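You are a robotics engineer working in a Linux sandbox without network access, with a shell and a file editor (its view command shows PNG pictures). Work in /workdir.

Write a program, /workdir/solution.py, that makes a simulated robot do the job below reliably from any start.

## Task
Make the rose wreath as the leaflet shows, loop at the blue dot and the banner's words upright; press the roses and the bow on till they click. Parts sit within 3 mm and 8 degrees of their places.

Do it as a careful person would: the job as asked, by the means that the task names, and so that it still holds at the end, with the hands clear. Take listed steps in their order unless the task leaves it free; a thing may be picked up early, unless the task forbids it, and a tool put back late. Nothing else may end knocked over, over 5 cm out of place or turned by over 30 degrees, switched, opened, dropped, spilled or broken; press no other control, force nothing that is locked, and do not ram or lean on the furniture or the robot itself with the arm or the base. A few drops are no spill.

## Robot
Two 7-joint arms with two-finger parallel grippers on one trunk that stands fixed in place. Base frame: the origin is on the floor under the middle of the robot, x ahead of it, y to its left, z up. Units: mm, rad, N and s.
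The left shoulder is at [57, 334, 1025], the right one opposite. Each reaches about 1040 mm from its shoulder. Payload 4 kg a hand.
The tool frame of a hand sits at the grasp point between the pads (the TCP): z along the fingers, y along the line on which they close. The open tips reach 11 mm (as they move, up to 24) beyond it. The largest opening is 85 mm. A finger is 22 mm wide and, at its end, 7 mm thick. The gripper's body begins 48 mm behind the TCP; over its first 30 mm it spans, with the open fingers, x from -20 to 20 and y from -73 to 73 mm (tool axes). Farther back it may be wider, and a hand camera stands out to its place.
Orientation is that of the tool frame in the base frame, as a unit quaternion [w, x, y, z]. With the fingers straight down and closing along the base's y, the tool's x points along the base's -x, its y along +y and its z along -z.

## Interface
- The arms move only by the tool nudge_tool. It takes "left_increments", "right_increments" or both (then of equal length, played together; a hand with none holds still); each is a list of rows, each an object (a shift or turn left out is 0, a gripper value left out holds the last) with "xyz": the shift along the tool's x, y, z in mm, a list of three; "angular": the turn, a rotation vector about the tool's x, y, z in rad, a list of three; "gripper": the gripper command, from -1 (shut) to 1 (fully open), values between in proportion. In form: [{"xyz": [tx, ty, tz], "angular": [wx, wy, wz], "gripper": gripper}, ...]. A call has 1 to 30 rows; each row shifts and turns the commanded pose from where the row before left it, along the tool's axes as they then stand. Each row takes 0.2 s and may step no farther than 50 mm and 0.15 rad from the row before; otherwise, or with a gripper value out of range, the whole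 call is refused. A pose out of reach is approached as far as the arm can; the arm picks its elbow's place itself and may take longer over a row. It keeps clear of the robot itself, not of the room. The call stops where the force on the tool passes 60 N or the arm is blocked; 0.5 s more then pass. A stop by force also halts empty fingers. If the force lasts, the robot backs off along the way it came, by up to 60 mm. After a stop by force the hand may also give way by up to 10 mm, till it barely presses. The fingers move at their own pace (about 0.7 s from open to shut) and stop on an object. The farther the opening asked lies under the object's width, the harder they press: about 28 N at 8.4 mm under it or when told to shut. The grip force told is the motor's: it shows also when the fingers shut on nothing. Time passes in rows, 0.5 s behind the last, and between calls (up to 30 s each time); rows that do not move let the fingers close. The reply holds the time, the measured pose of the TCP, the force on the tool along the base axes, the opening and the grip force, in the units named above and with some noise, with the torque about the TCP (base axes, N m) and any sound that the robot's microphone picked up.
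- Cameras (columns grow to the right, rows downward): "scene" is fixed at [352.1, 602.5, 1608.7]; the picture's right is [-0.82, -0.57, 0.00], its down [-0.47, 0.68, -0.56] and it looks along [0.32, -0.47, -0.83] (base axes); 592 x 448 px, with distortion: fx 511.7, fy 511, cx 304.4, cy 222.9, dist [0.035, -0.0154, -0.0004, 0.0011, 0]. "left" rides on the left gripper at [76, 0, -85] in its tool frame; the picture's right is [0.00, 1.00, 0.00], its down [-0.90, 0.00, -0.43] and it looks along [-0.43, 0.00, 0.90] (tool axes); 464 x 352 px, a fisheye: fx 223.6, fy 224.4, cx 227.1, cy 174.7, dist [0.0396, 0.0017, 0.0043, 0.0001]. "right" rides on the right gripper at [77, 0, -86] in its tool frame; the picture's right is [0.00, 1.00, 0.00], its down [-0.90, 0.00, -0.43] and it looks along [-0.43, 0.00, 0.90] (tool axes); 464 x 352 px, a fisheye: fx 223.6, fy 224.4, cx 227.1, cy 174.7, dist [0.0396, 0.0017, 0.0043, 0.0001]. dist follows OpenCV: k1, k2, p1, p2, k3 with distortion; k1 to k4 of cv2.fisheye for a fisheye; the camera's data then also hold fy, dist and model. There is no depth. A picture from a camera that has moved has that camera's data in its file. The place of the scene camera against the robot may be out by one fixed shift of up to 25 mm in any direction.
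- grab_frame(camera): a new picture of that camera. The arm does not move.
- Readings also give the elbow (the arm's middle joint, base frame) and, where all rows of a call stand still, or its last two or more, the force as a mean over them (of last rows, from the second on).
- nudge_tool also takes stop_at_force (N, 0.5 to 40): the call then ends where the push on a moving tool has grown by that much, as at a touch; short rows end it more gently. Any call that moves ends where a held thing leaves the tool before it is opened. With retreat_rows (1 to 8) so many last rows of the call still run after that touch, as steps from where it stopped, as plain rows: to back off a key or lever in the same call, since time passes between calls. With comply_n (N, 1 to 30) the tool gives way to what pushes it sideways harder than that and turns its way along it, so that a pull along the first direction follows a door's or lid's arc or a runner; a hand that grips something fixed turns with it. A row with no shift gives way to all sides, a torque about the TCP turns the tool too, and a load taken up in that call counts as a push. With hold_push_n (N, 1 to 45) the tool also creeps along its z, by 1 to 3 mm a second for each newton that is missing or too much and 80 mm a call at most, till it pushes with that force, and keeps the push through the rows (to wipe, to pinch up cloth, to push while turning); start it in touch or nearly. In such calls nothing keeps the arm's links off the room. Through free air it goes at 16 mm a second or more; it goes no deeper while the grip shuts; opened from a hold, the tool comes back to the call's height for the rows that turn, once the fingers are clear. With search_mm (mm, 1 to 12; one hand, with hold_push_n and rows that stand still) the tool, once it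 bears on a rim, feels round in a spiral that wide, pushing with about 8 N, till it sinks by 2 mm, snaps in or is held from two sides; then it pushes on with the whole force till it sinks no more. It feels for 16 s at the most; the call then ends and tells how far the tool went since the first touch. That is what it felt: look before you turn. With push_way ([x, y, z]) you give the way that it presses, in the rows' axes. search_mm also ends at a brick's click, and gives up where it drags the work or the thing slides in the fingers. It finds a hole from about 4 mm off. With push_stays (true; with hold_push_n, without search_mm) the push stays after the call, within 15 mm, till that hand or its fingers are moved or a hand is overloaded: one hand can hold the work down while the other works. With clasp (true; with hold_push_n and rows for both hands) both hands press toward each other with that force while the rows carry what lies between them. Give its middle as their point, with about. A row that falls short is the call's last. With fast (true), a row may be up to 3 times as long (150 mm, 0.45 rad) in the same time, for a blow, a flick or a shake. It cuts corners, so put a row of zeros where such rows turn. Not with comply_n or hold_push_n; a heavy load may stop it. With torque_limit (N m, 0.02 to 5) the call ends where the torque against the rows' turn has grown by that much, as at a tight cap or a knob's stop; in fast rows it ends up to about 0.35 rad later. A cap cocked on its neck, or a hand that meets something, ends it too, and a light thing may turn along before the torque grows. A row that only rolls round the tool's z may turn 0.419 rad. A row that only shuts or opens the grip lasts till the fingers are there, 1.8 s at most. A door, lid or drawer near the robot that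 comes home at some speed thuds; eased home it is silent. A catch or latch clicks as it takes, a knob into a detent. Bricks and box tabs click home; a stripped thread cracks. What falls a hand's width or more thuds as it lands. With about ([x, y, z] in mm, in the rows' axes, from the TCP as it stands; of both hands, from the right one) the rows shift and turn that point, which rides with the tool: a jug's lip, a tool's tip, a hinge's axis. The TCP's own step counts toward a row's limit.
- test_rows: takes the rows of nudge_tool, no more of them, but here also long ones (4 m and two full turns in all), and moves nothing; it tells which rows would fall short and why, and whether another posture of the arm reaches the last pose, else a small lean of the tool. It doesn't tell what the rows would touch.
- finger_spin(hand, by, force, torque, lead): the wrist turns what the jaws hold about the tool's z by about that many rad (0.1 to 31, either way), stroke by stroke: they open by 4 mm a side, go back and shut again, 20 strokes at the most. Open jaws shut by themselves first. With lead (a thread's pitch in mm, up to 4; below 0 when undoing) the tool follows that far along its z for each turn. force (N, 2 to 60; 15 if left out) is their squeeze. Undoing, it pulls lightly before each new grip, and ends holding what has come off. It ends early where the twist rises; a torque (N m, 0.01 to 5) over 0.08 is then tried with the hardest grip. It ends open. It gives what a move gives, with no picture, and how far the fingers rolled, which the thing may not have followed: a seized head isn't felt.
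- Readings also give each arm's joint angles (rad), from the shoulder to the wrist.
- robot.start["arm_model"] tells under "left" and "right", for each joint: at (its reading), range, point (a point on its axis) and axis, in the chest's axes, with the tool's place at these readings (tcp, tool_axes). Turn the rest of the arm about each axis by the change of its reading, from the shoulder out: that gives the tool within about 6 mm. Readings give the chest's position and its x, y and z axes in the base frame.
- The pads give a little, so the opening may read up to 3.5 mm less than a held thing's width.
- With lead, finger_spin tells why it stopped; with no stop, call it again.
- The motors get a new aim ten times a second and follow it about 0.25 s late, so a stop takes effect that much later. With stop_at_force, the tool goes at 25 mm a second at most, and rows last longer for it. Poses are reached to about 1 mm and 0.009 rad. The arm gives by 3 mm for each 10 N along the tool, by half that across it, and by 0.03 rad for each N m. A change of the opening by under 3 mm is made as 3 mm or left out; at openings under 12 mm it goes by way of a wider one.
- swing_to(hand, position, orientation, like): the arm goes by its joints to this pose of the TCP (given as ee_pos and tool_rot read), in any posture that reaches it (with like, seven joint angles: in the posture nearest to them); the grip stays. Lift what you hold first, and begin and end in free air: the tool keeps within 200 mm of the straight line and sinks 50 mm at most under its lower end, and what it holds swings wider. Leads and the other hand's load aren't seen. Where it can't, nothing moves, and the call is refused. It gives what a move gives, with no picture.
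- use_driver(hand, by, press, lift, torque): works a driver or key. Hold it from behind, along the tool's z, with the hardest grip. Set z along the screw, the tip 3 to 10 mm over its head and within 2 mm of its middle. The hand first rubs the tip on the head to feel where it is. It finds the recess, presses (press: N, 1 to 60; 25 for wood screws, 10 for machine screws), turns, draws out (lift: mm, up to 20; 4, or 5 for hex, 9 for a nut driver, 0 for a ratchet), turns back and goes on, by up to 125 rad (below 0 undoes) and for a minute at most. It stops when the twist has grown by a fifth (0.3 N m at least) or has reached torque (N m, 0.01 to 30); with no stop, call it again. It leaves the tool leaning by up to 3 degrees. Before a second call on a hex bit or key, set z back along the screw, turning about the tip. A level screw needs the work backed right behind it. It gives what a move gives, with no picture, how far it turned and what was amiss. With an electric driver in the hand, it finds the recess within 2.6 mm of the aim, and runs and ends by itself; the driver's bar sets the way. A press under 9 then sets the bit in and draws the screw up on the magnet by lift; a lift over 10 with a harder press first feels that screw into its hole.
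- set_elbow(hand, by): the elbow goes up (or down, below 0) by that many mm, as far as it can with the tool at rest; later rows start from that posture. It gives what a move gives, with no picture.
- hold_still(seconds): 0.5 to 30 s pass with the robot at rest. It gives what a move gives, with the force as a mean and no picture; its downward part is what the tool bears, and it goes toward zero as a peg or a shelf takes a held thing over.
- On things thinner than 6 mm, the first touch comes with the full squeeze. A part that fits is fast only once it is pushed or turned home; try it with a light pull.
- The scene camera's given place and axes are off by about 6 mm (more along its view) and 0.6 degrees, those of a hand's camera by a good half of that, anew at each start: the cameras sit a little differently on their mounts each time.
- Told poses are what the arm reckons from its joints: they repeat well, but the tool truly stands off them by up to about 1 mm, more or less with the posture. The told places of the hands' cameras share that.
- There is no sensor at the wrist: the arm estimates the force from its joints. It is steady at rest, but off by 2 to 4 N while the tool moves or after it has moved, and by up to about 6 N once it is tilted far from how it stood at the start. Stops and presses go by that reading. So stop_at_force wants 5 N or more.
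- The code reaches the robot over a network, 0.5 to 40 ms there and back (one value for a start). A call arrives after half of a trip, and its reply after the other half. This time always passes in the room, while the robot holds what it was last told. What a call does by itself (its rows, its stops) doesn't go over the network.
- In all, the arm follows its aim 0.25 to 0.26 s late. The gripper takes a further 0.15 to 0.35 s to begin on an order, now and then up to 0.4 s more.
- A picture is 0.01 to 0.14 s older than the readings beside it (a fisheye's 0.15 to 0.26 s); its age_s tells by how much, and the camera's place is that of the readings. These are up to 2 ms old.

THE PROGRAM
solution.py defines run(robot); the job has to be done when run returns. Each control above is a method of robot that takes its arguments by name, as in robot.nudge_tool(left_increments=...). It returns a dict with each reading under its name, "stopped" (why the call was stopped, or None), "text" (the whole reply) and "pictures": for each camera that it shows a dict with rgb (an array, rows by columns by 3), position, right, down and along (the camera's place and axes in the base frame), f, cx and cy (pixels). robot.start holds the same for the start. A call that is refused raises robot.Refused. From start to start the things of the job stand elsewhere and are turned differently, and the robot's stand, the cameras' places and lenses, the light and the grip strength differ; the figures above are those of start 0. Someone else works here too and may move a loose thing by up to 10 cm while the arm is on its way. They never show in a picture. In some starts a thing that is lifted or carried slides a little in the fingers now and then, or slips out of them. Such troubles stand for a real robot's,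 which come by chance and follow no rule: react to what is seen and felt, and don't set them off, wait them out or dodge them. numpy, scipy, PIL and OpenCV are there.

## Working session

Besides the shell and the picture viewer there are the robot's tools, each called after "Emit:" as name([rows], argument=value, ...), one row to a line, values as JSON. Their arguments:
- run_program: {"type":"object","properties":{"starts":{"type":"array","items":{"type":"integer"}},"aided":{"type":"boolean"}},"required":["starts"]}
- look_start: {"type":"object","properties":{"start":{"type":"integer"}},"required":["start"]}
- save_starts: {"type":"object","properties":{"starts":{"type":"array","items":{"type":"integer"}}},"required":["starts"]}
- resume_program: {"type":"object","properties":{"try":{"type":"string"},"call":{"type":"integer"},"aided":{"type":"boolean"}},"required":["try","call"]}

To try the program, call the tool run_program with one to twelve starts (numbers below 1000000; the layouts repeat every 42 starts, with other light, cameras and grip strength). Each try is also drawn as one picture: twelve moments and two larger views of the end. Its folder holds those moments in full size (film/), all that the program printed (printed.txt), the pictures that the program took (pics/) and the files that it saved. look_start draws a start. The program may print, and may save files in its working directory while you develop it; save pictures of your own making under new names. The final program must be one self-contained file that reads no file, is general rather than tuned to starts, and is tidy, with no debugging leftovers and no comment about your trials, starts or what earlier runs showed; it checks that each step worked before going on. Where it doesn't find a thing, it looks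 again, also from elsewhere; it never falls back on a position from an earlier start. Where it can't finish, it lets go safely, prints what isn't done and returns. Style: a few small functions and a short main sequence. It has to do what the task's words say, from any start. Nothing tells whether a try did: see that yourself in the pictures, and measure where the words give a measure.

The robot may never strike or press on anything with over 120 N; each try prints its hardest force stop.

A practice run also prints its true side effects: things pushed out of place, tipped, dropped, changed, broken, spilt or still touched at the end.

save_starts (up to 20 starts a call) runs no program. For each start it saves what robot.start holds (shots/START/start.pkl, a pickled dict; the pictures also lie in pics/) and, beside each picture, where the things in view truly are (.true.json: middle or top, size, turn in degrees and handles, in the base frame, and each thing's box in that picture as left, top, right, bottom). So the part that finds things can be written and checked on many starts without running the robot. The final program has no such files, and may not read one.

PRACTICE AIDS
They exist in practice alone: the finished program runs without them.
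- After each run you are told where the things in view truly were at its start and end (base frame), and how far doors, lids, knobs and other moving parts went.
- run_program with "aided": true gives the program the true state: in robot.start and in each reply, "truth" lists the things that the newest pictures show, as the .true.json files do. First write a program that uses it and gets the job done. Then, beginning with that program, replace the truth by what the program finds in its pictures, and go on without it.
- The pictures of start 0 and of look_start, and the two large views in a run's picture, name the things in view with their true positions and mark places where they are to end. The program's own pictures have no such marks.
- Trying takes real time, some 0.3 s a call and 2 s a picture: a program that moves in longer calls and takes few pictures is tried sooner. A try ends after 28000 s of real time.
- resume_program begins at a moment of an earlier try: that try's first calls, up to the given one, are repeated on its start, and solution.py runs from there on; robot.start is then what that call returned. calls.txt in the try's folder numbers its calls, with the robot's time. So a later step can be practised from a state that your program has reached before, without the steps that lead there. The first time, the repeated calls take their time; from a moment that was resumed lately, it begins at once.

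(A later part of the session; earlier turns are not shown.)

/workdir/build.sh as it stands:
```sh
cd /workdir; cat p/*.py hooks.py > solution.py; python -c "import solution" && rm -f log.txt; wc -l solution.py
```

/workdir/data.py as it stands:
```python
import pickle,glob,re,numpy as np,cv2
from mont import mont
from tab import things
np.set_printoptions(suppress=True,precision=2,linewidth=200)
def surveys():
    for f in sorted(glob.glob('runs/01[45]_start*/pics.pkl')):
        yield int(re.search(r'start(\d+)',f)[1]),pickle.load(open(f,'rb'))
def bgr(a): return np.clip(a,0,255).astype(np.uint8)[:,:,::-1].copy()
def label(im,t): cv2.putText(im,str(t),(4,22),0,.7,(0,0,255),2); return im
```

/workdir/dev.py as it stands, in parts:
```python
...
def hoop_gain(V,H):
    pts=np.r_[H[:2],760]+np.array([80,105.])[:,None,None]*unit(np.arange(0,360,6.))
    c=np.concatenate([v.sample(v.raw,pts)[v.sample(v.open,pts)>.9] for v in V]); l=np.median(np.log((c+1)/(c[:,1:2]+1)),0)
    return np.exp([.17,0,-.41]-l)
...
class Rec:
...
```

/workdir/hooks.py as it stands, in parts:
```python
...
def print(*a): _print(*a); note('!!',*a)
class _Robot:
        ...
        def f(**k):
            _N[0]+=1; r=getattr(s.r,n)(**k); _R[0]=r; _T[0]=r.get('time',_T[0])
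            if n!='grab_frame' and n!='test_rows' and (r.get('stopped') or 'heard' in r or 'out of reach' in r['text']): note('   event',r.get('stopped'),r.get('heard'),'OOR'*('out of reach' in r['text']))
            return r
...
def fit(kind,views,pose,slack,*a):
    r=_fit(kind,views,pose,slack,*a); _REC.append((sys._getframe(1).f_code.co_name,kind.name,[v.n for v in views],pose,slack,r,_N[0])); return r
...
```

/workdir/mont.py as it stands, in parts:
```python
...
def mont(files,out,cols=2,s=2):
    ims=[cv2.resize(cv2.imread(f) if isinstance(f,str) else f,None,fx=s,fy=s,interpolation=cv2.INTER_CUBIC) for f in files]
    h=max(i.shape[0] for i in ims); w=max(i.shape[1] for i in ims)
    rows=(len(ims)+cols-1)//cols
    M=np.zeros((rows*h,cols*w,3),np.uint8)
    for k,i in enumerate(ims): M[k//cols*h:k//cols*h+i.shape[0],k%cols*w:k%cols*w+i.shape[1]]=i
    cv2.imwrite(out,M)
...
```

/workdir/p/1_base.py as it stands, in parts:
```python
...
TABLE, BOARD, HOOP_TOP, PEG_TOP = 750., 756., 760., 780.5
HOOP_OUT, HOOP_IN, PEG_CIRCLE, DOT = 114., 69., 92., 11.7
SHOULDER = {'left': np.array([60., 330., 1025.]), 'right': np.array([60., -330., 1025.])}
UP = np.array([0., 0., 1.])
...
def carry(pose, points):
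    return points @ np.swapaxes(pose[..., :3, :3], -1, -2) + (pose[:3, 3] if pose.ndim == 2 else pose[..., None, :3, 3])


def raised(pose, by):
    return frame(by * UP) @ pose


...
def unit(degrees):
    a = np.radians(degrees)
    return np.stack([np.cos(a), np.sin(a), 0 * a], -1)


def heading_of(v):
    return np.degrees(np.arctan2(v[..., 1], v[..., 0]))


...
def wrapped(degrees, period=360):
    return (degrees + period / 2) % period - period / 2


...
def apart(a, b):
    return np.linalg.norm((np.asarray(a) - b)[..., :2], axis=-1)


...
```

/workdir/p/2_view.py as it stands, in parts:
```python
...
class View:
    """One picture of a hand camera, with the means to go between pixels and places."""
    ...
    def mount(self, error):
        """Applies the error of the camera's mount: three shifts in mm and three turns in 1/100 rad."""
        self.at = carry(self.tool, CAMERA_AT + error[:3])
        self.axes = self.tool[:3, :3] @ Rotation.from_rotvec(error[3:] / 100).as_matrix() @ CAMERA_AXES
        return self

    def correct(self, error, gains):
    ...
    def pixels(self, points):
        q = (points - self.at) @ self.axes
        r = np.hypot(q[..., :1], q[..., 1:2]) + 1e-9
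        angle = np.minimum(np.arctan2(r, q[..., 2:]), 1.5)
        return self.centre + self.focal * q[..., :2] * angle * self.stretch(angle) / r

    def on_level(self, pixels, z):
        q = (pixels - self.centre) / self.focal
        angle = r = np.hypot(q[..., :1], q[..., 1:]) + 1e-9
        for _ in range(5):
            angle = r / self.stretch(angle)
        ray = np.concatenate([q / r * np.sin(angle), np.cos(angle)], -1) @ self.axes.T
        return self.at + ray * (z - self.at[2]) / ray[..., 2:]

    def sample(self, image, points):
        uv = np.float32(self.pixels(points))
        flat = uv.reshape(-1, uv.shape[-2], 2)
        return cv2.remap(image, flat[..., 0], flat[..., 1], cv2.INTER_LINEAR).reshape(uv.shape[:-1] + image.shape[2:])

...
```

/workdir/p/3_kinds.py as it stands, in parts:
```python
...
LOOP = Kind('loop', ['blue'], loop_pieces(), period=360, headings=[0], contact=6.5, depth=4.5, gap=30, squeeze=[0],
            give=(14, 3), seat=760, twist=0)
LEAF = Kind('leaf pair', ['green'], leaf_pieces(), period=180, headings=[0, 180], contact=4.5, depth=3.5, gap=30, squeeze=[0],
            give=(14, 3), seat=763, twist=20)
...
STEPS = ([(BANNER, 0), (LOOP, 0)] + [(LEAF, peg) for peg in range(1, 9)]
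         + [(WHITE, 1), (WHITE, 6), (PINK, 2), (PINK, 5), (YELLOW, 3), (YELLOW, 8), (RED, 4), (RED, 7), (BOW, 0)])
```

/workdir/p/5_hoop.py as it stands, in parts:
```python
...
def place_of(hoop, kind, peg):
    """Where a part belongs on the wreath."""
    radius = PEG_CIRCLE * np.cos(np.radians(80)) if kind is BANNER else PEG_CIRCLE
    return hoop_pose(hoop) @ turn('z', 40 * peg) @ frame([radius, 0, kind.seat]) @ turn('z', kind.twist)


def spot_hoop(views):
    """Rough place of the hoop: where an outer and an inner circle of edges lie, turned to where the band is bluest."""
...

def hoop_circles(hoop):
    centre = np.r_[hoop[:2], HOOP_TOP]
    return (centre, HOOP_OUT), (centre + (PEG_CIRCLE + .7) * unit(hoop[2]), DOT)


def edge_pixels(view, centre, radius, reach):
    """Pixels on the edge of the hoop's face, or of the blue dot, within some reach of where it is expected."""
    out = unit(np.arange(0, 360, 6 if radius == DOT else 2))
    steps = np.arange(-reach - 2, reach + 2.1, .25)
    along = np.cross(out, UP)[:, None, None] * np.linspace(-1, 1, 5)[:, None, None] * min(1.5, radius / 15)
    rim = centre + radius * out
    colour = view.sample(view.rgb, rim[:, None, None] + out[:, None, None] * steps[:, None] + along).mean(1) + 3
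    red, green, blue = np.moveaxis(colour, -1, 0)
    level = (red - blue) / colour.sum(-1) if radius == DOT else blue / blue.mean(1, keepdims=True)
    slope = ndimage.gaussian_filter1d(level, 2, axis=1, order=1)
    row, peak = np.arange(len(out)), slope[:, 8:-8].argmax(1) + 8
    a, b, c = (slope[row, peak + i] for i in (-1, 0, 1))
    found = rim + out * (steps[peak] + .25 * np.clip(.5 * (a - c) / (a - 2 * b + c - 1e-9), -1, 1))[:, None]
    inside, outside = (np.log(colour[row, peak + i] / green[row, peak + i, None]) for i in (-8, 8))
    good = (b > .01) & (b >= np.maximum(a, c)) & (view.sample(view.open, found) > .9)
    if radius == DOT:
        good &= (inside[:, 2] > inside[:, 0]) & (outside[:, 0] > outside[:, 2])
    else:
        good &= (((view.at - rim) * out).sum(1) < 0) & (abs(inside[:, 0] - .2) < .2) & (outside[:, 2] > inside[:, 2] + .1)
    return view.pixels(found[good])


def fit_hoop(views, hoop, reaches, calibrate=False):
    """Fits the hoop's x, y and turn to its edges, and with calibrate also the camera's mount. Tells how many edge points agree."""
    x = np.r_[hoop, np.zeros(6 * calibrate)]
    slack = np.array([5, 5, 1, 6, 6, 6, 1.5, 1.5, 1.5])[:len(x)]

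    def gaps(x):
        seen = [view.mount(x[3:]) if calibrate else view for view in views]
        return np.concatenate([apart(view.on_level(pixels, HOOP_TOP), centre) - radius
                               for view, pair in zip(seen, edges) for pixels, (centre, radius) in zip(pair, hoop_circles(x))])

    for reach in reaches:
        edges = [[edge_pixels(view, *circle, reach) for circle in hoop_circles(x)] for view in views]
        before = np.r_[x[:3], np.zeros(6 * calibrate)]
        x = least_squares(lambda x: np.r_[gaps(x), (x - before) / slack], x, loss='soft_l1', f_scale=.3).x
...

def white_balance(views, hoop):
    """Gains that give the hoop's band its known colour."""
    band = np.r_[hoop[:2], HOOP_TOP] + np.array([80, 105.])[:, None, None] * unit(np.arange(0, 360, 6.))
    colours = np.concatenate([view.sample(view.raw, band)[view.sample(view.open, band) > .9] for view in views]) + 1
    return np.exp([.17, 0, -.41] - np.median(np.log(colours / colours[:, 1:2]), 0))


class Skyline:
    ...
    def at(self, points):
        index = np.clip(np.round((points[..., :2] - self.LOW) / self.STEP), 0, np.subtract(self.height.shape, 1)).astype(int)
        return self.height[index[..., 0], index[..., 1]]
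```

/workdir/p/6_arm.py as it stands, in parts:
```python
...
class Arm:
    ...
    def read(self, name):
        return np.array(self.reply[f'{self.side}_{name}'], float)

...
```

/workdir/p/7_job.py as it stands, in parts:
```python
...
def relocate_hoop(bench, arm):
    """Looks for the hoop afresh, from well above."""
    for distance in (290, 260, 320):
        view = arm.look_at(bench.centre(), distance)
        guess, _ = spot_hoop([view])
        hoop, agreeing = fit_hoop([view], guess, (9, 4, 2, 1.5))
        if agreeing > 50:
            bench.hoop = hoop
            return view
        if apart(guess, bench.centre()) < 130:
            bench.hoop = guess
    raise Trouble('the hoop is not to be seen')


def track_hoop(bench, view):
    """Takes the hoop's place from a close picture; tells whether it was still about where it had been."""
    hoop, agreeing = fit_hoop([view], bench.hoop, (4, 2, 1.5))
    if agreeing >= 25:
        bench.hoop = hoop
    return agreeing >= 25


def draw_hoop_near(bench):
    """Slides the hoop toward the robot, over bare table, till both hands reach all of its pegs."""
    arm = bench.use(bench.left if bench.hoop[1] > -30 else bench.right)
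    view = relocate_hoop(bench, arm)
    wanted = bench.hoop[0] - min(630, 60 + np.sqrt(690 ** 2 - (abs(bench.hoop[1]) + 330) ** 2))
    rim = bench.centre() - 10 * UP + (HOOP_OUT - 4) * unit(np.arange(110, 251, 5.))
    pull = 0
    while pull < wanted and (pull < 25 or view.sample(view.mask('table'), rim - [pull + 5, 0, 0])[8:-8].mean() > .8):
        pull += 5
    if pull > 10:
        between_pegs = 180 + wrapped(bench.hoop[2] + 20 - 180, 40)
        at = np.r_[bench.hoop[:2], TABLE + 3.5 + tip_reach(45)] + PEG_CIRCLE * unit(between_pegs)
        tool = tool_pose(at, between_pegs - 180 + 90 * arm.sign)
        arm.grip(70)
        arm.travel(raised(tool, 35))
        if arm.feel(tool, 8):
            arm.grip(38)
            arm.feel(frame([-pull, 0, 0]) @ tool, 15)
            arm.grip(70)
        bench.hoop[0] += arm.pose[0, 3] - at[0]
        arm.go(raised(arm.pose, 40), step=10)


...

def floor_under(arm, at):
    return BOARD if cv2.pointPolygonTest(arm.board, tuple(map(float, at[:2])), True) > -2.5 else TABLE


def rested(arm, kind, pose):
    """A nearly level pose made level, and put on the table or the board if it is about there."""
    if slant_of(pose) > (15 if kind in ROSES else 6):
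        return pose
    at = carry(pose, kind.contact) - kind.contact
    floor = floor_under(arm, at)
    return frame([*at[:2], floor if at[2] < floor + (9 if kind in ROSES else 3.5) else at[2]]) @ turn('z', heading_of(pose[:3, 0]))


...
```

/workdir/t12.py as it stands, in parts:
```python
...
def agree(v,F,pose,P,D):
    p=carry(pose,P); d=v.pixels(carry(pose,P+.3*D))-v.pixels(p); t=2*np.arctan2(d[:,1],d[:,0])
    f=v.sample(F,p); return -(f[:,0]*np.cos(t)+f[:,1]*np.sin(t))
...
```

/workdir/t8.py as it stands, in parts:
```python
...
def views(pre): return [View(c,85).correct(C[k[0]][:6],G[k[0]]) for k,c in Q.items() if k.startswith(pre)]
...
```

Emit:
run_program(starts=[32])

```text
start 32: the program ran to its end; ended at 892 s after 658 calls; force stops 0; side effects: none; picture: runs/019_start32/film.png
truly, at the start (base frame, mm): wreath hoop middle [525.0, 8.0, 765.0], turned -89.0 degrees; greeting banner middle [635.0, 305.0, 769.0], turned -90.0 degrees; hanging loop middle [541.0, 216.0, 769.0], turned 180.0 degrees; leaf pair middle [425.0, 397.0, 768.0], turned -90.0 degrees; leaf pair middle [425.0, 305.0, 768.0], turned -90.0 degrees; leaf pair middle [425.0, 213.0, 768.0], turned -90.0 degrees; leaf pair middle [483.0, 397.0, 768.0], turned -90.0 degrees; leaf pair middle [483.0, 305.0, 768.0], turned -90.0 degrees; leaf pair middle [483.0, 213.0, 768.0], turned -90.0 degrees; leaf pair middle [541.0, 397.0, 768.0], turned -90.0 degrees; leaf pair middle [541.0, 305.0, 768.0], turned -90.0 degrees; wreath rose middle [519.0, -267.0, 774.0], turned -171.0 degrees; wreath rose middle [443.0, -190.0, 774.0], turned 103.0 degrees; wreath rose middle [672.0, -290.0, 774.0], turned 139.0 degrees; wreath rose middle [464.0, -396.0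, 774.0], turned -61.0 degrees; wreath rose middle [551.0, -370.0, 774.0], turned -90.0 degrees
truly, at the end (base frame, mm): wreath hoop middle [527.0, 3.0, 765.0], turned -88.0 degrees; greeting banner middle [542.0, 3.0, 761.0], turned -88.0 degrees; hanging loop middle [638.0, 6.0, 765.0], turned -89.0 degrees; leaf pair middle [438.0, 32.0, 767.0], turned -178.0 degrees; leaf pair middle [483.0, -79.0, 767.0], turned -97.0 degrees; leaf pair middle [540.0, 95.0, 767.0], turned -78.0 degrees; leaf pair middle [440.0, -32.0, 767.0], turned -138.0 degrees; leaf pair middle [546.0, -88.0, 767.0], turned -57.0 degrees; leaf pair middle [600.0, -54.0, 767.0], turned -17.0 degrees; leaf pair middle [596.0, 64.0, 767.0], turned -118.0 degrees; leaf pair middle [478.0, 82.0, 767.0], turned -37.0 degrees; wreath rose middle [596.0, 65.0, 789.0], turned -137.0 degrees; wreath rose middle [540.0, 95.0, 789.0], turned 126.0 degrees; wreath rose middle [672.0, -290.0, 774.0], turned 139.0 degrees; wreath rose middle [464.0, -396.0, 774.0], turned -61.0 degrees; wreath rose middle [466.0, -327.0, 774.0], turned -94.0 degrees
pink rose, peg 5: the pink rose could not be lined up with its peg
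pink rose, peg 5: the pink rose could not be lined up with its peg
pink rose, peg 5: the pink rose could not be lined up with its peg
pink rose, peg 5: the pink rose could not be lined up with its peg
pink rose, peg 5: the pink rose could not be lined up with its peg
pink rose, peg 5: the pink rose could not be lined up with its peg
pink rose, peg 5: the pink rose could not be lined up with its peg
Stopped: the pink rose for peg 5 could not be put on
```

```bash
cd /workdir && grep -A200 "===== white rose 1" runs/019*/log.txt | grep -v "view" | cut -c1-150 | head -120
```

```text
c274 ===== white rose 1 t 390.70
c287 plan white rose <520.4 -267.1 757.8|10.0 -1.1 -0.8> 0.02 True 0.04 [-35.0 -0.0 0.0]
c289 plan white rose <519.5 -266.8 756.0|9.8 -0.0 -0.0> 0.04 True 0.00 [-35.2 -0.0 0.0]
c296 gripped 41.60 5.90
c299 in hand <0.2 -0.7 -0.1|-0.8 -1.6 -0.0> 0.31
c299 hoop [67] [526.8 4.7 1.2] 81
c303 probe 0 -0.50 [0.6 0.1 -0.3]
c304 seated -0.50 [2.0 -0.3 -0.2]
c309 press 7 0.20 [-1.0 -1.4 10.1] 0
c310 press 10 -0.40 [-0.9 -2.5 13.7] 0
c311    event None snap 
c311 press 13 -0.90 [-1.7 -2.1 16.1] 1
c314 hoop [68] [527.2 4.9 1.3] 100
c314 check <-1.1 0.8 -0.1|0.2 0.3 -0.3> 0.37
c314 ===== white rose 6 t 444.20
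c317 plan white rose <687.5 -171.2 758.0|51.9 -0.3 -0.1> 0.05 True 0.03 [-23.1 -0.0 0.0]
c319 plan white rose <688.2 -172.1 756.0|49.4 0.0 -0.0> 0.08 True 0.02 [-25.6 -0.0 0.0]
c326 gripped 42.90 11.20
c329 in hand <-0.5 -1.2 0.5|1.2 1.4 -0.4> 0.42
c329 hoop [71] [525.9 3.3 1.3] 25
c332 probe 0 3.52 [0.3 0.2 5.2]
c336 probe 1 3.40 [-0.9 -0.5 5.2]
c339 probe 2 3.60 [-2.3 -0.6 7.7]
c342 probe 3 3.50 [-1.3 -0.2 7.5]
c347 probe 4 3.00 [-0.6 0.4 4.8]
c351 probe 5 3.54 [-0.4 0.9 6.6]
c356 probe 6 -0.10 [1.2 1.6 -0.7]
c357 seated -0.40 [1.5 1.4 -0.3]
c362 press 7 -0.30 [-1.3 -0.4 12.5] 0
c363    event None snap 
c363 press 10 -1.20 [-1.6 -1.1 15.9] 1
c366 hoop [72] [525.2 2.8 1.3] 36
c366 check <1.1 1.0 -0.0|2.8 -0.2 0.2> 0.71
c366 ===== pink rose 2 t 513.60
c369 plan pink rose <442.4 -189.5 756.0|-2.8 0.1 -0.3> 0.02 True 0.05 [-17.8 -0.0 0.0]
c371 plan pink rose <442.8 -189.6 756.0|-2.7 -0.0 0.0> 0.03 True 0.00 [-17.7 -0.0 0.0]
c378 gripped 42.90 10.90
c381 in hand <0.0 -0.9 -0.2|1.1 2.8 -0.5> 0.26
c381 hoop [75] [525.8 4.3 1.8] 54
c383 probe 0 -0.22 [1.2 -0.1 -1.2]
c384 seated -0.32 [1.1 -0.3 -1.2]
c389 press 7 -0.10 [-0.9 -0.8 10.0] 0
c390    event None snap 
c390 press 10 -1.00 [-1.0 -0.6 12.0] 1
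c393 hoop [76] [526.6 4.6 1.6] 50
c393 check <-0.3 0.1 -0.3|10.0 0.2 0.4> 0.32
c393 ===== pink rose 5 t 549.50
c396 plan pink rose <551.1 -369.2 761.3|20.0 -1.3 -0.4> 0.02 True 0.03 [-40.0 -0.0 0.0]
c398 plan pink rose <551.0 -369.8 756.0|19.4 -0.0 -0.0> 0.04 True 0.00 [-40.6 -0.0 0.0]
c405 gripped 42.40 8.80
c408 in hand <0.6 -1.3 0.3|-1.2 0.6 0.1> 0.09
c408 hoop [79] [523.7 3.0 1.6] 11
c410 hoop [80] [526.3 3.6 1.7] 90
c412 in hand <0.8 -0.3 0.1|-0.8 -1.2 -0.0> 0.12
c412 hoop [81] [526.2 3.8 2.4] 17
c414 hoop [82] [526.9 3.8 1.8] 86
c416 in hand <0.1 -0.1 -0.1|-0.3 -0.3 0.1> 0.12
c416 hoop [83] [523.6 3.8 2.9] 17
c418 hoop [84] [526.7 4.1 1.7] 101
c420 in hand <0.0 -0.1 -0.0|-0.4 -0.2 -0.0> 0.12
c420 hoop [85] [525.5 3.5 2.6] 17
c422 hoop [86] [526.9 4.1 1.9] 100
c424 in hand <-0.0 -0.0 -0.1|-0.3 0.1 -0.0> 0.12
c424 hoop [87] [523.4 3.6 3.6] 19
c426 hoop [88] [526.9 3.8 2.0] 90
c426 !! pink rose, peg 5: the pink rose could not be lined up with its peg
c434 plan pink rose <465.2 -326.7 760.5|14.6 -0.3 -0.7> 0.02 True 0.03 [-45.4 -0.0 0.0]
c436 plan pink rose <465.8 -327.2 756.0|14.4 -0.0 -0.0> 0.03 True 0.00 [-45.6 -0.0 0.0]
c443 gripped 41.90 7.40
c446 in hand <1.3 -1.4 0.5|-1.3 -0.7 0.2> 0.14
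c446 hoop [91] [526.5 4.0 2.1] 16
c448 hoop [92] [526.0 4.1 1.8] 106
c450 in hand <0.2 -0.3 -0.1|-0.3 -0.5 -0.3> 0.11
c450 hoop [93] [524.0 3.8 1.8] 12
c452 hoop [94] [526.8 3.7 1.9] 100
c454 in hand <-0.0 -0.1 -0.1|-0.3 0.0 -0.0> 0.11
c454 hoop [95] [523.4 3.8 1.9] 13
c456 hoop [96] [526.6 4.0 1.8] 102
c458 in hand <0.0 -0.1 -0.2|-0.3 0.0 -0.1> 0.11
c458 hoop [97] [523.4 3.6 1.8] 16
c460 hoop [98] [526.7 3.9 1.8] 100
c462 in hand <0.1 -0.1 -0.1|-0.2 -0.1 0.0> 0.11
c462 hoop [99] [523.1 4.0 1.8] 16
c464 hoop [100] [526.9 3.8 1.8] 91
c464 !! pink rose, peg 5: the pink rose could not be lined up with its peg
c472 plan pink rose <465.7 -326.9 760.6|15.8 0.0 -1.2> 0.02 True 0.18 [-44.2 5.0 -0.0]
c474 plan pink rose <466.2 -326.8 756.0|16.3 -0.0 -0.0> 0.03 True 0.02 [-43.7 -0.0 0.0]
c481 gripped 41.90 8.10
c484 in hand <1.0 -1.3 0.5|-1.2 -0.3 0.3> 0.13
c484 hoop [103] [524.2 3.5 2.3] 22
c486 hoop [104] [526.3 3.9 1.8] 101
c488 in hand <0.0 -0.2 0.0|-0.4 -0.3 0.1> 0.12
c488 hoop [105] [524.7 3.9 2.4] 12
c490 hoop [106] [526.8 3.9 1.8] 96
c492 in hand <0.1 -0.0 -0.1|-0.4 -0.1 -0.0> 0.11
c492 hoop [107] [524.0 3.3 3.1] 16
c494 hoop [108] [527.7 5.6 1.7] 111
c496 in hand <0.0 0.0 0.0|-0.3 0.1 -0.1> 0.11
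c496 hoop [109] [523.3 3.8 3.4] 16
c498 hoop [110] [526.7 3.8 1.9] 100
c500 in hand <-0.1 -0.1 -0.0|0.0 0.1 -0.0> 0.11
c500 hoop [111] [523.5 3.9 3.3] 19
c502 hoop [112] [527.3 3.8 1.9] 92
c502 !! pink rose, peg 5: the pink rose could not be lined up with its peg
c510 plan pink rose <466.3 -327.6 760.4|15.4 -0.5 -1.0> 0.02 True 0.24 [-59.6 -5.0 0.0]
c512 plan pink rose <466.2 -327.4 756.0|15.8 -0.0 -0.0> 0.04 True 0.02 [-59.2 -0.0 0.0]
c517 gripped 42.90 10.90
c520 in hand <1.7 -1.4 0.7|-0.1 -2.4 0.9> 0.17
c520 hoop [115] [525.3 3.5 1.9] 15
c522 hoop [116] [526.6 3.7 1.8] 100
c524 in hand <0.0 -0.0 -0.3|0.3 -0.6 0.6> 0.15
c524 hoop [117] [526.2 4.3 1.8] 14
c526 hoop [118] [526.0 4.1 1.7] 111
c528 in hand <0.1 0.0 -0.1|0.2 -0.3 0.2> 0.15
c528 hoop [119] [525.9 4.1 1.7] 14
c530 hoop [120] [526.3 4.0 1.7] 101
c532 in hand <0.1 0.0 -0.1|0.2 -0.2 0.1> 0.14
c532 hoop [121] [525.6 4.2 1.7] 14
c534 hoop [122] [526.4 4.1 1.6] 99
c536 in hand <-0.1 -0.1 -0.1|-0.1 0.0 0.0> 0.14
```

View /workdir/runs/019_start32/film.png

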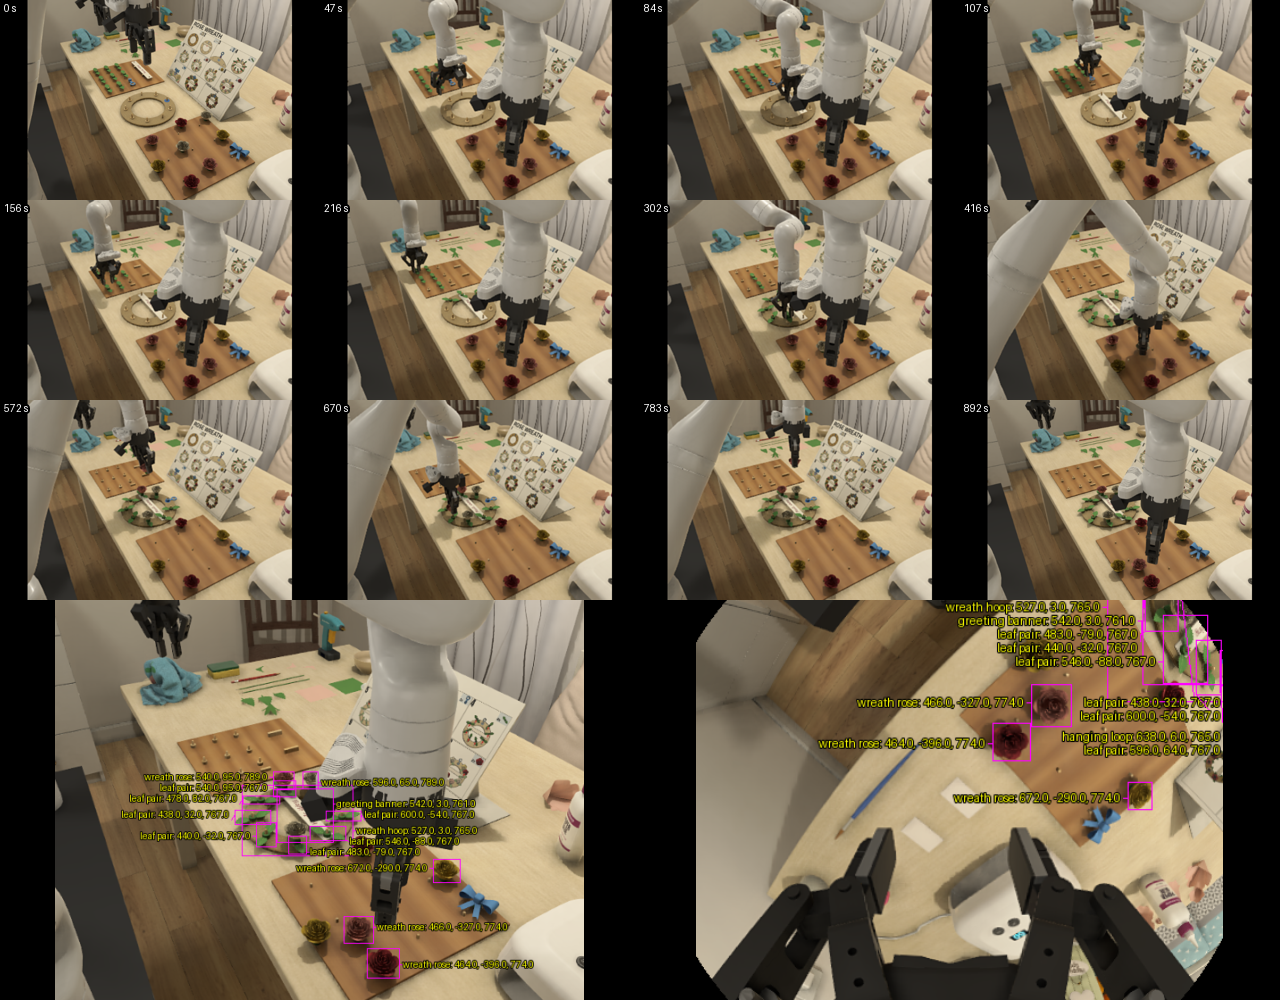

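```bash
cd /workdir && cat > t16.py <<'E'
from dev import *
R=Rec('019'); H=np.array([526.7,3.8,1.8]); A=[]
for i in (79,71,75,72):
    v=R.v(i); im=cv2.resize(bgr(v.rgb*1.3),None,fx=2,fy=2,interpolation=cv2.INTER_CUBIC)
    for c in hoop_circles(H):
        for u in edge_pixels(v,*c,4): cv2.circle(im,tuple(np.int32(u*2+.5)),2,(0,0,255),-1)
    for k in range(9):
        u=v.pixels(raised(place_of(H,LOOP,k),20.5)[:3,3]); cv2.circle(im,tuple(np.int32(u*2+.5)),2,(255,0,255),-1)
    A.append(im)
mont(A,'v/a.png',2,1)
E
python t16.py
```

```text
(no output)
```

View /workdir/v/a.png

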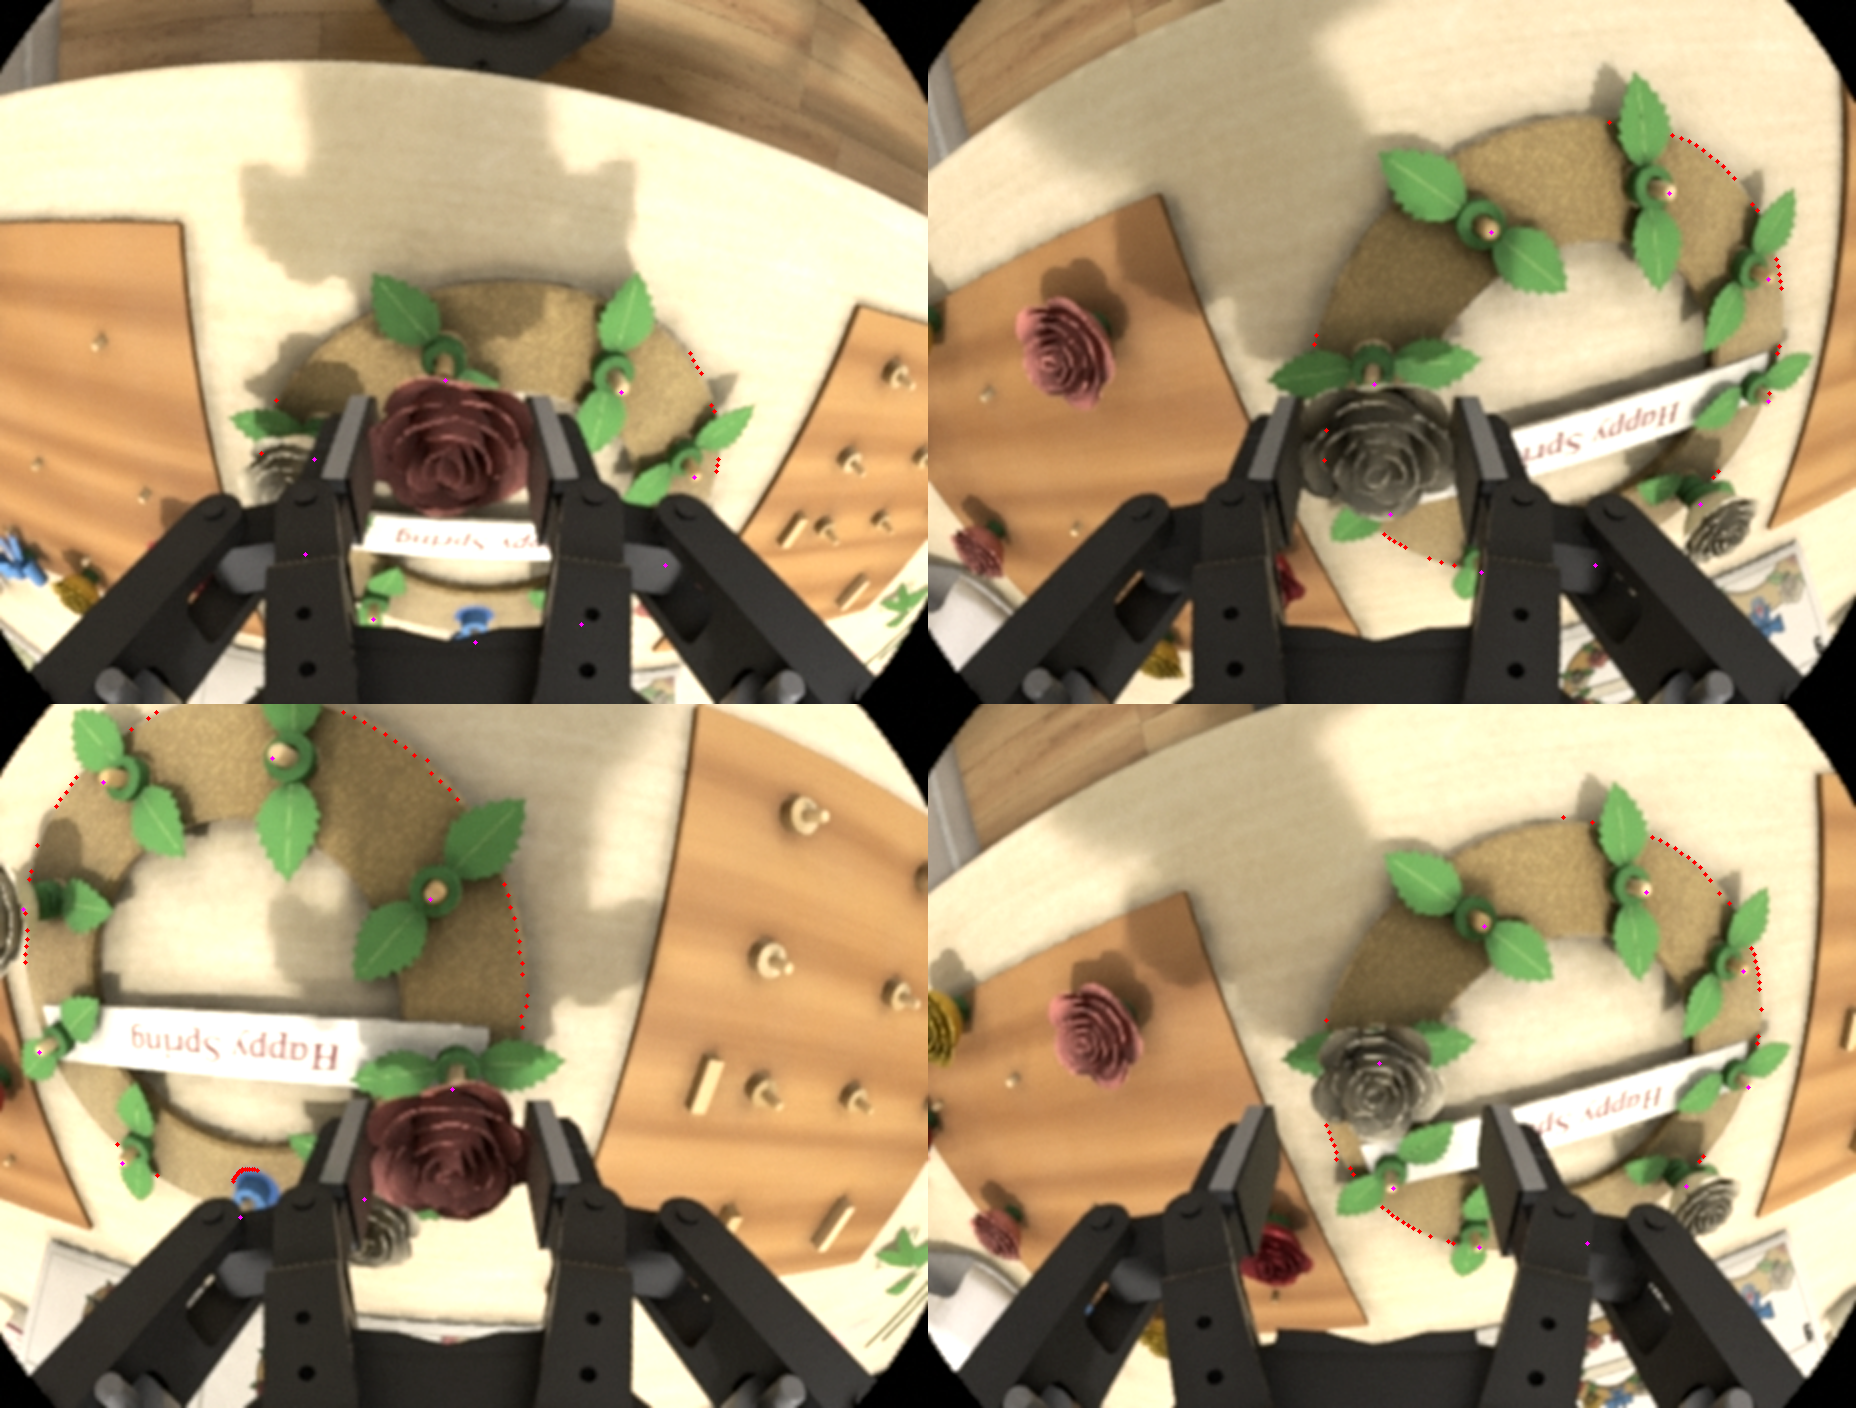

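```bash
cd /workdir && python - <<'E'
s=open('/workdir/p/5_hoop.py').read()
a=s.index('def hoop_circles'); b=s.index('def white_balance')
s=s[:a]+'''def hoop_circles(hoop):
    centre = np.r_[hoop[:2], HOOP_TOP]
    return (centre, HOOP_OUT), (centre, HOOP_IN), (centre + (PEG_CIRCLE + .7) * unit(hoop[2]), DOT)


def edge_pixels(view, centre, radius, reach):
    """Pixels on the outline of the hoop or of the blue dot, within some reach of where it is expected, and their heights."""
    out = unit(np.arange(0, 360, 6 if radius == DOT else 2))
    rim = centre + radius * out
    out = -out if radius == HOOP_IN else out
    if radius != DOT:
        rim[((view.at - rim) * out).sum(1) > 0, 2] = TABLE
    steps = np.arange(-reach - 2, reach + 2.1, .25)
    along = np.cross(out, UP)[:, None, None] * np.linspace(-1, 1, 5)[:, None, None] * min(1.5, radius / 15)
    colour = view.sample(view.rgb, rim[:, None, None] + out[:, None, None] * steps[:, None] + along).mean(1) + 3
    red, green, blue = np.moveaxis(colour, -1, 0)
    level = (red - blue) / colour.sum(-1) if radius == DOT else blue / blue.mean(1, keepdims=True)
    slope = ndimage.gaussian_filter1d(level, 2, axis=1, order=1)
    row, peak = np.arange(len(out)), slope[:, 8:-8].argmax(1) + 8
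    a, b, c = (slope[row, peak + i] for i in (-1, 0, 1))
    found = rim + out * (steps[peak] + .25 * np.clip(.5 * (a - c) / (a - 2 * b + c - 1e-9), -1, 1))[:, None]
    inside, outside = (np.log(colour[row, peak + i] / green[row, peak + i, None]) for i in (-8, 8))
    good = (b > .01) & (b >= np.maximum(a, c)) & (view.sample(view.open, found) > .9)
    if radius == DOT:
        good &= (inside[:, 2] > inside[:, 0]) & (outside[:, 0] > outside[:, 2])
    else:
        good &= (abs(inside[:, 0] - .2) < .15) & (outside[:, 2] > inside[:, 2] + .08) & (outside[:, 2] < -.12)
    return view.pixels(found[good]), found[good, 2:]


def fit_hoop(views, hoop, reaches, calibrate=False):
    """Fits the hoop's x, y and turn to its edges, and with calibrate also the camera's mount. Tells how many edge points agree."""
    x = np.r_[hoop, np.zeros(6 * calibrate)]
    slack = np.array([5, 5, 1, 6, 6, 6, 1.5, 1.5, 1.5])[:len(x)]

    def gaps(x):
        seen = [view.mount(x[3:]) if calibrate else view for view in views]
        return np.concatenate([apart(view.on_level(*edge), centre) - radius
                               for view, found in zip(seen, edges) for edge, (centre, radius) in zip(found, hoop_circles(x))])

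    for reach in reaches:
        edges = [[edge_pixels(view, *circle, reach) for circle in hoop_circles(x)] for view in views]
        before = np.r_[x[:3], np.zeros(6 * calibrate)]
        x = least_squares(lambda x: np.r_[gaps(x), (x - before) / slack], x, loss='soft_l1', f_scale=.3).x
        agreeing = (abs(gaps(x)) < .6).sum()
    return x, agreeing


'''+s[b:]
open('/workdir/p/5_hoop.py','w').write(s)
E
cat > t16.py <<'E'
from dev import *
R=Rec('019'); H=np.array([526.7,3.8,1.8]); A=[]; res={}
for i in [67,68,71,72,75,76,79,80,81,82,91,92,103,104]:
    v=R.v(i); x,n=fit_hoop([v],H,(4,2,1.5)); o=[]
    for c in hoop_circles(H)[:2]:
        u,z=edge_pixels(v,*c,2); g=apart(v.on_level(u,z),c[0])-c[1]
        for zz in (760,750):
            k=z[:,0]==zz; o.append('%5.1f(%3d)'%(np.median(g[k]) if k.any() else 0,k.sum()))
    print(i,x,n,*o)
for s,P in surveys():
    x=pickle.load(open('cal.pkl','rb'))[s,'R'][0]; V=[View(P[f'Rh{i}'],85) for i in range(10)]; g=hoop_gain([v.mount(x[:6]) for v in V],x[6:8]); V=[v.correct(x[:6],g) for v in V]; o=[]
    for c in hoop_circles(x[6:9])[:2]:
        E=[edge_pixels(v,*c,2) for v in V]; g=np.concatenate([apart(v.on_level(*e),c[0])-c[1] for v,e in zip(V,E)]); z=np.concatenate([e[1][:,0] for e in E])
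        for zz in (760,750):
            k=z==zz; o.append('%5.2f±%.2f(%4d)'%(np.median(g[k]),np.median(abs(g[k]-np.median(g[k])))*1.5,k.sum()) if k.any() else '-')
    print(s,*o)
E
python t16.py
```

```text
67 [526.73   4.59   1.34] 104  -0.5( 71)   0.0(  0)   0.0(  0)   0.8( 49)
68 [527.23   4.79   1.37] 112  -0.1( 77)   0.0(  0)   0.0(  0)   1.0( 47)
71 [525.44   3.01   1.8 ] 58   0.6( 49)   1.5( 13)   1.4( 20)   0.0(  5)
72 [525.28   3.11   1.8 ] 44   0.0( 65)   1.5(  9)   1.2(  4)   1.3(  5)
75 [525.62   4.49   1.71] 71   0.5( 54)   0.0(  0)  -0.0(  6)   0.9( 41)
76 [526.23   4.61   1.69] 80   0.0( 82)   0.0(  0)   1.4( 16)   1.5( 35)
79 [529.45   4.95   1.8 ] 34   0.3( 13)   1.6( 19)   1.1(  1)   2.0( 11)
80 [526.63   3.41   1.87] 96   0.4(104)   0.0(  0)   1.3( 19)   1.4( 61)
81 [524.42   3.7    2.7 ] 38   0.2( 19)   1.7( 22)   1.1(  4)   0.9(  9)
82 [527.33   3.82   1.79] 109   0.6( 96)   0.0(  0)   0.0(  0)   1.1( 75)
91 [524.32   3.89   2.3 ] 43   0.5( 20)   1.9( 15)  -1.6(  1)   1.5(  4)
92 [526.35   4.24   1.74] 120   0.3(102)   0.0(  0)   0.0(  0)   0.6( 74)
103 [524.36   3.58   2.23] 46   0.3( 21)   1.7( 15)  -0.4(  6)   0.8( 13)
104 [526.52   3.93   1.76] 113   0.4( 97)   0.0(  0)   0.0(  0)   0.9( 78)
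24 -0.55±1.12(1318) -  0.94±0.67( 166)  0.84±0.48(1395)
25  0.15±0.55(1444) -  1.06±0.63(  34)  1.30±0.59(1284)
30 -0.28±0.76(1427) -  1.46±0.66(  21)  1.08±0.48(1481)
43 -0.54±0.67(1420) -  1.15±0.42(  34)  1.07±0.42(1388)
48  0.45±0.85(1161)  0.62±0.45(   6)  1.76±0.19(  62)  1.49±0.41(1156)
54 -0.85±1.00(1308) -  1.46±0.52(  30)  0.71±0.42(1498)
56 -0.86±0.92(1362) -  1.30±0.74(  26)  0.78±0.51(1414)
60  0.84±0.68(1368) -  1.57±0.12(   9)  1.60±0.43(1059)
61 -0.89±0.83(1295) -  1.70±0.34(  37)  0.72±0.48(1465)
71  1.02±0.73(1299) -  1.48±0.46(  10)  1.54±0.59( 844)
73  0.78±0.44(1308) -  1.63±0.36(  14)  1.55±0.51( 725)
76  0.09±1.09(1438)  0.37±0.02(   3)  1.20±0.74(  70)  1.28±0.40(1421)
79 -0.67±0.68(1391) -  1.52±0.26(  23)  0.88±0.40(1512)
81 -0.97±1.02(1052) -  1.22±0.61( 105)  0.40±0.46(1470)
82  1.35±0.46(1244) -  1.75±0.49(  21)  1.61±0.39( 725)
```

```bash
cd /workdir && sed -i 's/114., 69., 92., 11.7/114., 70., 92., 11.7/' p/1_base.py && cat > t17.py <<'E'
from dev import *
def joint(V,x0,cal=True):
    x=np.r_[x0,0,0,0,0.]
    for reach in (3,2,2):
        E=[[edge_pixels(v.mount(x[3:9]),*c,reach) for c in hoop_circles(x)] for v in V]
        def f(x):
            o=[]
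            for v,e in zip(V,E):
                v.mount(x[3:9])
                for j,((u,z),(c,r)) in enumerate(zip(e,hoop_circles(x))):
                    o.append(apart(v.on_level(u,z),c)-r-(0 if j==2 else x[9+2*j+(z[:,0]<755)]))
            return np.r_[np.concatenate(o),(x[3:9]-x0[3:9])/[6,6,6,1.5,1.5,1.5],x[9:]/5]
        r=least_squares(f,x,loss='soft_l1',f_scale=.3); x=r.x
    return x,np.median(abs(r.fun))
for s,P in list(surveys())[::2]:
    x=pickle.load(open('cal.pkl','rb'))[s,'R'][0]; V=[View(P[f'Rh{i}'],85) for i in range(10)]; g=hoop_gain([v.mount(x[:6]) for v in V],x[6:8]); V=[v.correct(x[:6],g) for v in V]
    print(s,*joint(V,np.r_[x[6:9],x[:6]]))
R=Rec('019'); V=[R.v(i) for i in [75,76,79,80,81,82,91,92,103,104]]; print(R.views[75]['error'])
print(*joint(V,np.r_[526.7,3.8,1.8,R.views[75]['error']]))
E
python t17.py
```

```text
24 [735.91 -72.99  -0.24  -1.1    3.3   -0.99   0.    -0.09   0.17  -0.17  -0.    -0.16   0.22] 0.4440273232756472
30 [582.03 -19.57   0.79   0.7   -0.51   2.25  -0.78  -0.72  -1.29   0.14  -0.     0.94   0.3 ] 0.3603975486402905
48 [696.01  66.05   2.08  -2.3    0.03  -2.25  -0.12  -0.12   0.18   0.62   1.19   0.89   0.56] 0.4432581873529261
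56 [604.61 -97.26   4.58   0.35  -3.55   1.06  -0.39  -0.84  -1.3   -0.13  -0.     0.68   0.22] 0.41718727022063573
61 [623.26 -47.26  -1.64  -2.64  -1.25   2.09  -0.36  -0.04   0.3    0.03   0.     1.06   0.28] 0.3787998788461616
73 [ 695.37 -136.31    1.14    2.99    0.61    1.83   -0.59   -1.89   -0.6    -0.05   -0.      1.02    0.44] 0.3415794236314795
79 [602.25 -47.76  -8.63  -2.13  -0.85  -2.73  -0.63  -0.75  -0.28   0.06   0.     0.74   0.35] 0.32980257465352003
82 [675.09 -31.17   0.5   -3.06  -2.76   1.9   -0.65  -0.87  -2.47   0.45   0.     0.35   0.5 ] 0.38389558270773133
[-1.99  1.06  0.32 -0.31 -0.49 -0.01]
[526.35   5.37   2.04  -3.46   3.53   0.12   0.02   0.05  -0.16   0.23   0.73   0.61   0.23] 0.4370575814933666
```

```bash
cd /workdir && sed -i 's/114., 70., 92., 11.7/114., 70.8, 92., 11.7/' p/1_base.py && python - <<'E'
s=open('/workdir/p/5_hoop.py').read()
s=s.replace('''    return view.pixels(found[good]), found[good, 2:]''','''    found -= .7 * out * (found[:, 2:] == TABLE)  # the width of the shadow at the foot
    return view.pixels(found[good]), found[good, 2:]''')
open('/workdir/p/5_hoop.py','w').write(s)
s=open('/workdir/p/7_job.py').read()
a=s.index('def track_hoop'); b=s.index('def draw_hoop_near')
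s=s[:a]+'''def track_hoop(bench, view, reaches=(4, 2, 1.5)):
    """Takes the hoop's place from its edges, and its turn also from the leaves on it; tells whether it was found."""
    hoop, agreeing = fit_hoop([view], bench.hoop, reaches)
    if agreeing < 25:
        return False
    covered = [peg for kind, peg in bench.done if kind.top]
    turns = []
    for kind, peg in bench.done:
        goal = place_of(hoop, kind, peg)
        if kind in (LOOP, LEAF) and peg not in covered and view.sample(view.open, carry(goal, kind.points)).min() > .9:
            seen, misfit = fit(kind, [view], goal, (4, 4, .1, .3, .3, 8), (3, 2, 1.5, .7))
            if misfit < .2:
                turns.append(wrapped(heading_of(seen[:2, 3] - hoop[:2]) - hoop[2] - 40 * peg))
    bench.hoop = hoop + [0, 0, sum(turns) / (len(turns) + .5)]
    note('turns', np.array(turns))
    return True


'''+s[b:]
s=s.replace('''        guess, _ = spot_hoop([view])
        hoop, agreeing = fit_hoop([view], guess, (9, 4, 2, 1.5))
        if agreeing > 50:
            bench.hoop = hoop
            return view
''','''        guess, _ = spot_hoop([view])
        hoop, agreeing = fit_hoop([view], guess, (9, 4, 2, 1.5))
        if agreeing > 50:
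            bench.hoop = hoop
            track_hoop(bench, view)
            return view
''')
s=s.replace("def track_hoop(bench, view, reaches=(4, 2, 1.5)):","def track_hoop(bench, view):").replace("fit_hoop([view], bench.hoop, reaches)","fit_hoop([view], bench.hoop, (4, 2, 1.5))")
a=s.index('def floor_under'); b=s.index('def rested')
s=s[:a]+'''def floor_under(arm, at):
    inside = cv2.pointPolygonTest(arm.board, tuple(map(float, at[:2])), True)
    return BOARD if inside + np.clip(2 * (at[2] - 753), -5, 5) > -6.5 else TABLE


'''+s[b:]
open('/workdir/p/7_job.py','w').write(s)
E
cat > t16.py <<'E'
from dev import *
R=Rec('019'); H=np.array([526.7,3.8,1.8])
def note(*a): print(*a,end=' ')
class B: pass
b=B(); b.done=STEPS[:13]
for i in [67,68,71,72,75,76,79,80,81,82,91,92,103,104]:
    b.hoop=H.copy(); b.done=STEPS[:10+(i>67)+(i>71)+(i>75)]; print(i,fit_hoop([R.v(i)],H,(4,2,1.5))[1],track_hoop(b,R.v(i)),b.hoop)
E
python t16.py; sh build.sh
```

```text
1077 solution.pyTraceback (most recent call last):
  File "/workdir/t16.py", line 7, in <module>
    b.hoop=H.copy(); b.done=STEPS[:10+(i>67)+(i>71)+(i>75)]; print(i,fit_hoop([R.v(i)],H,(4,2,1.5))[1],track_hoop(b,R.v(i)),b.hoop)
                                                                                                       ~~~~~~~~~~^^^^^^^^^^
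  File "/workdir/p/7_job.py", line 85, in track_hoop
    note('turns', np.array(turns))
    ^^^^
NameError: name 'note' is not defined. Did you mean: 'None'?
```

```bash
cd /workdir && echo "def note(*a): print(*a,end=' ')" >> dev.py; python t16.py
```

```text
turns [0.43 0.86 0.6 ] 67 112 True [526.63   4.52   1.92]
turns [0.36 0.81 0.57] 68 113 True [527.04   4.66   1.94]
turns [0.1  0.18 0.44 0.45] 71 50 True [527.06   4.12   2.06]
turns [-0.17  0.04  0.24  0.29 -0.24] 72 59 True [526.1    3.53   1.83]
turns [ 0.68  0.11 -0.08  0.41] 75 86 True [525.84   4.     2.16]
turns [-0.31 -0.04  0.25] 76 83 True [526.27   3.88   2.09]
turns [] 79 38 True [528.43   4.67   1.8 ]
turns [ 0.79  0.49  0.18 -0.5  -0.09] 80 161 True [526.76   3.67   1.89]
turns [-1.03 -0.51] 81 49 True [525.7    3.75   1.95]
turns [ 0.39  0.18  0.21 -0.03] 82 144 True [526.87   3.81   1.95]
turns [-0.94 -0.43] 91 50 True [525.66   3.72   1.81]
turns [ 0.17  0.08  0.12 -0.09] 92 166 True [526.08   3.93   1.99]
turns [-0.62 -0.03] 103 51 True [525.76   3.7    1.85]
turns [ 0.27  0.16  0.2  -0.06] 104 157 True [526.41   3.78   1.96]
```

```bash
cd /workdir && python - <<'E'
s=open('/workdir/p/5_hoop.py').read()
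s=s.replace('''    return view.pixels(found[good]), found[good, 2:]''','''    pixels = view.pixels(found)
    return pixels[good], found[good, 2:], apart(view.pixels(found + out), pixels)[good]''')
s=s.replace('''within some reach of where it is expected, and their heights."""''','''near where it is expected; their heights; and pixels per mm there."""''')
s=s.replace('''        return np.concatenate([apart(view.on_level(*edge), centre) - radius
                               for view, found in zip(seen, edges) for edge, (centre, radius) in zip(found, hoop_circles(x))])''','''        return np.concatenate([(apart(view.on_level(pixels, z), centre) - radius) * scale for view, found in zip(seen, edges)
                               for (pixels, z, scale), (centre, radius) in zip(found, hoop_circles(x))])''')
s=s.replace("f_scale=.3).x","f_scale=.5).x").replace("agreeing = (abs(gaps(x)) < .6).sum()","agreeing = (abs(gaps(x)) < .8).sum()")
open('/workdir/p/5_hoop.py','w').write(s)
E
python t16.py; sh build.sh
```

```text
turns [0.37 0.78 0.6 ] 67 119 True [526.66   4.4    1.97]
turns [0.32 0.8  0.53] 68 129 True [527.04   4.6    1.95]
turns [-0.12 -0.18  0.11  0.29] 71 64 True [526.62   3.64   1.82]
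turns [-0.34 -0.17  0.11  0.28 -0.01] 72 77 True [525.78   3.39   1.78]
turns [ 0.64  0.05 -0.12  0.45] 75 110 True [525.85   3.94   2.18]
turns [-0.4  -0.15  0.19] 76 119 True [526.33   3.74   2.09]
turns [] 79 37 True [525.84   2.39   1.8 ]
turns [ 0.72  0.46  0.22 -0.42 -0.08] 80 197 True [526.65   3.67   1.89]
turns [-1.05 -0.47] 81 52 True [525.65   3.77   1.93]
turns [0.36 0.22 0.28 0.03] 82 186 True [526.77   3.87   1.96]
turns [-0.93 -0.31] 91 56 True [525.61   3.76   1.78]
turns [ 0.22  0.1   0.19 -0.02] 92 209 True [526.06   3.99   2.  ]
turns [-0.6   0.08] 103 61 True [525.61   3.8    1.82]
turns [ 0.24  0.19  0.22 -0.04] 104 214 True [526.36   3.8    1.97]
1078 solution.py
```

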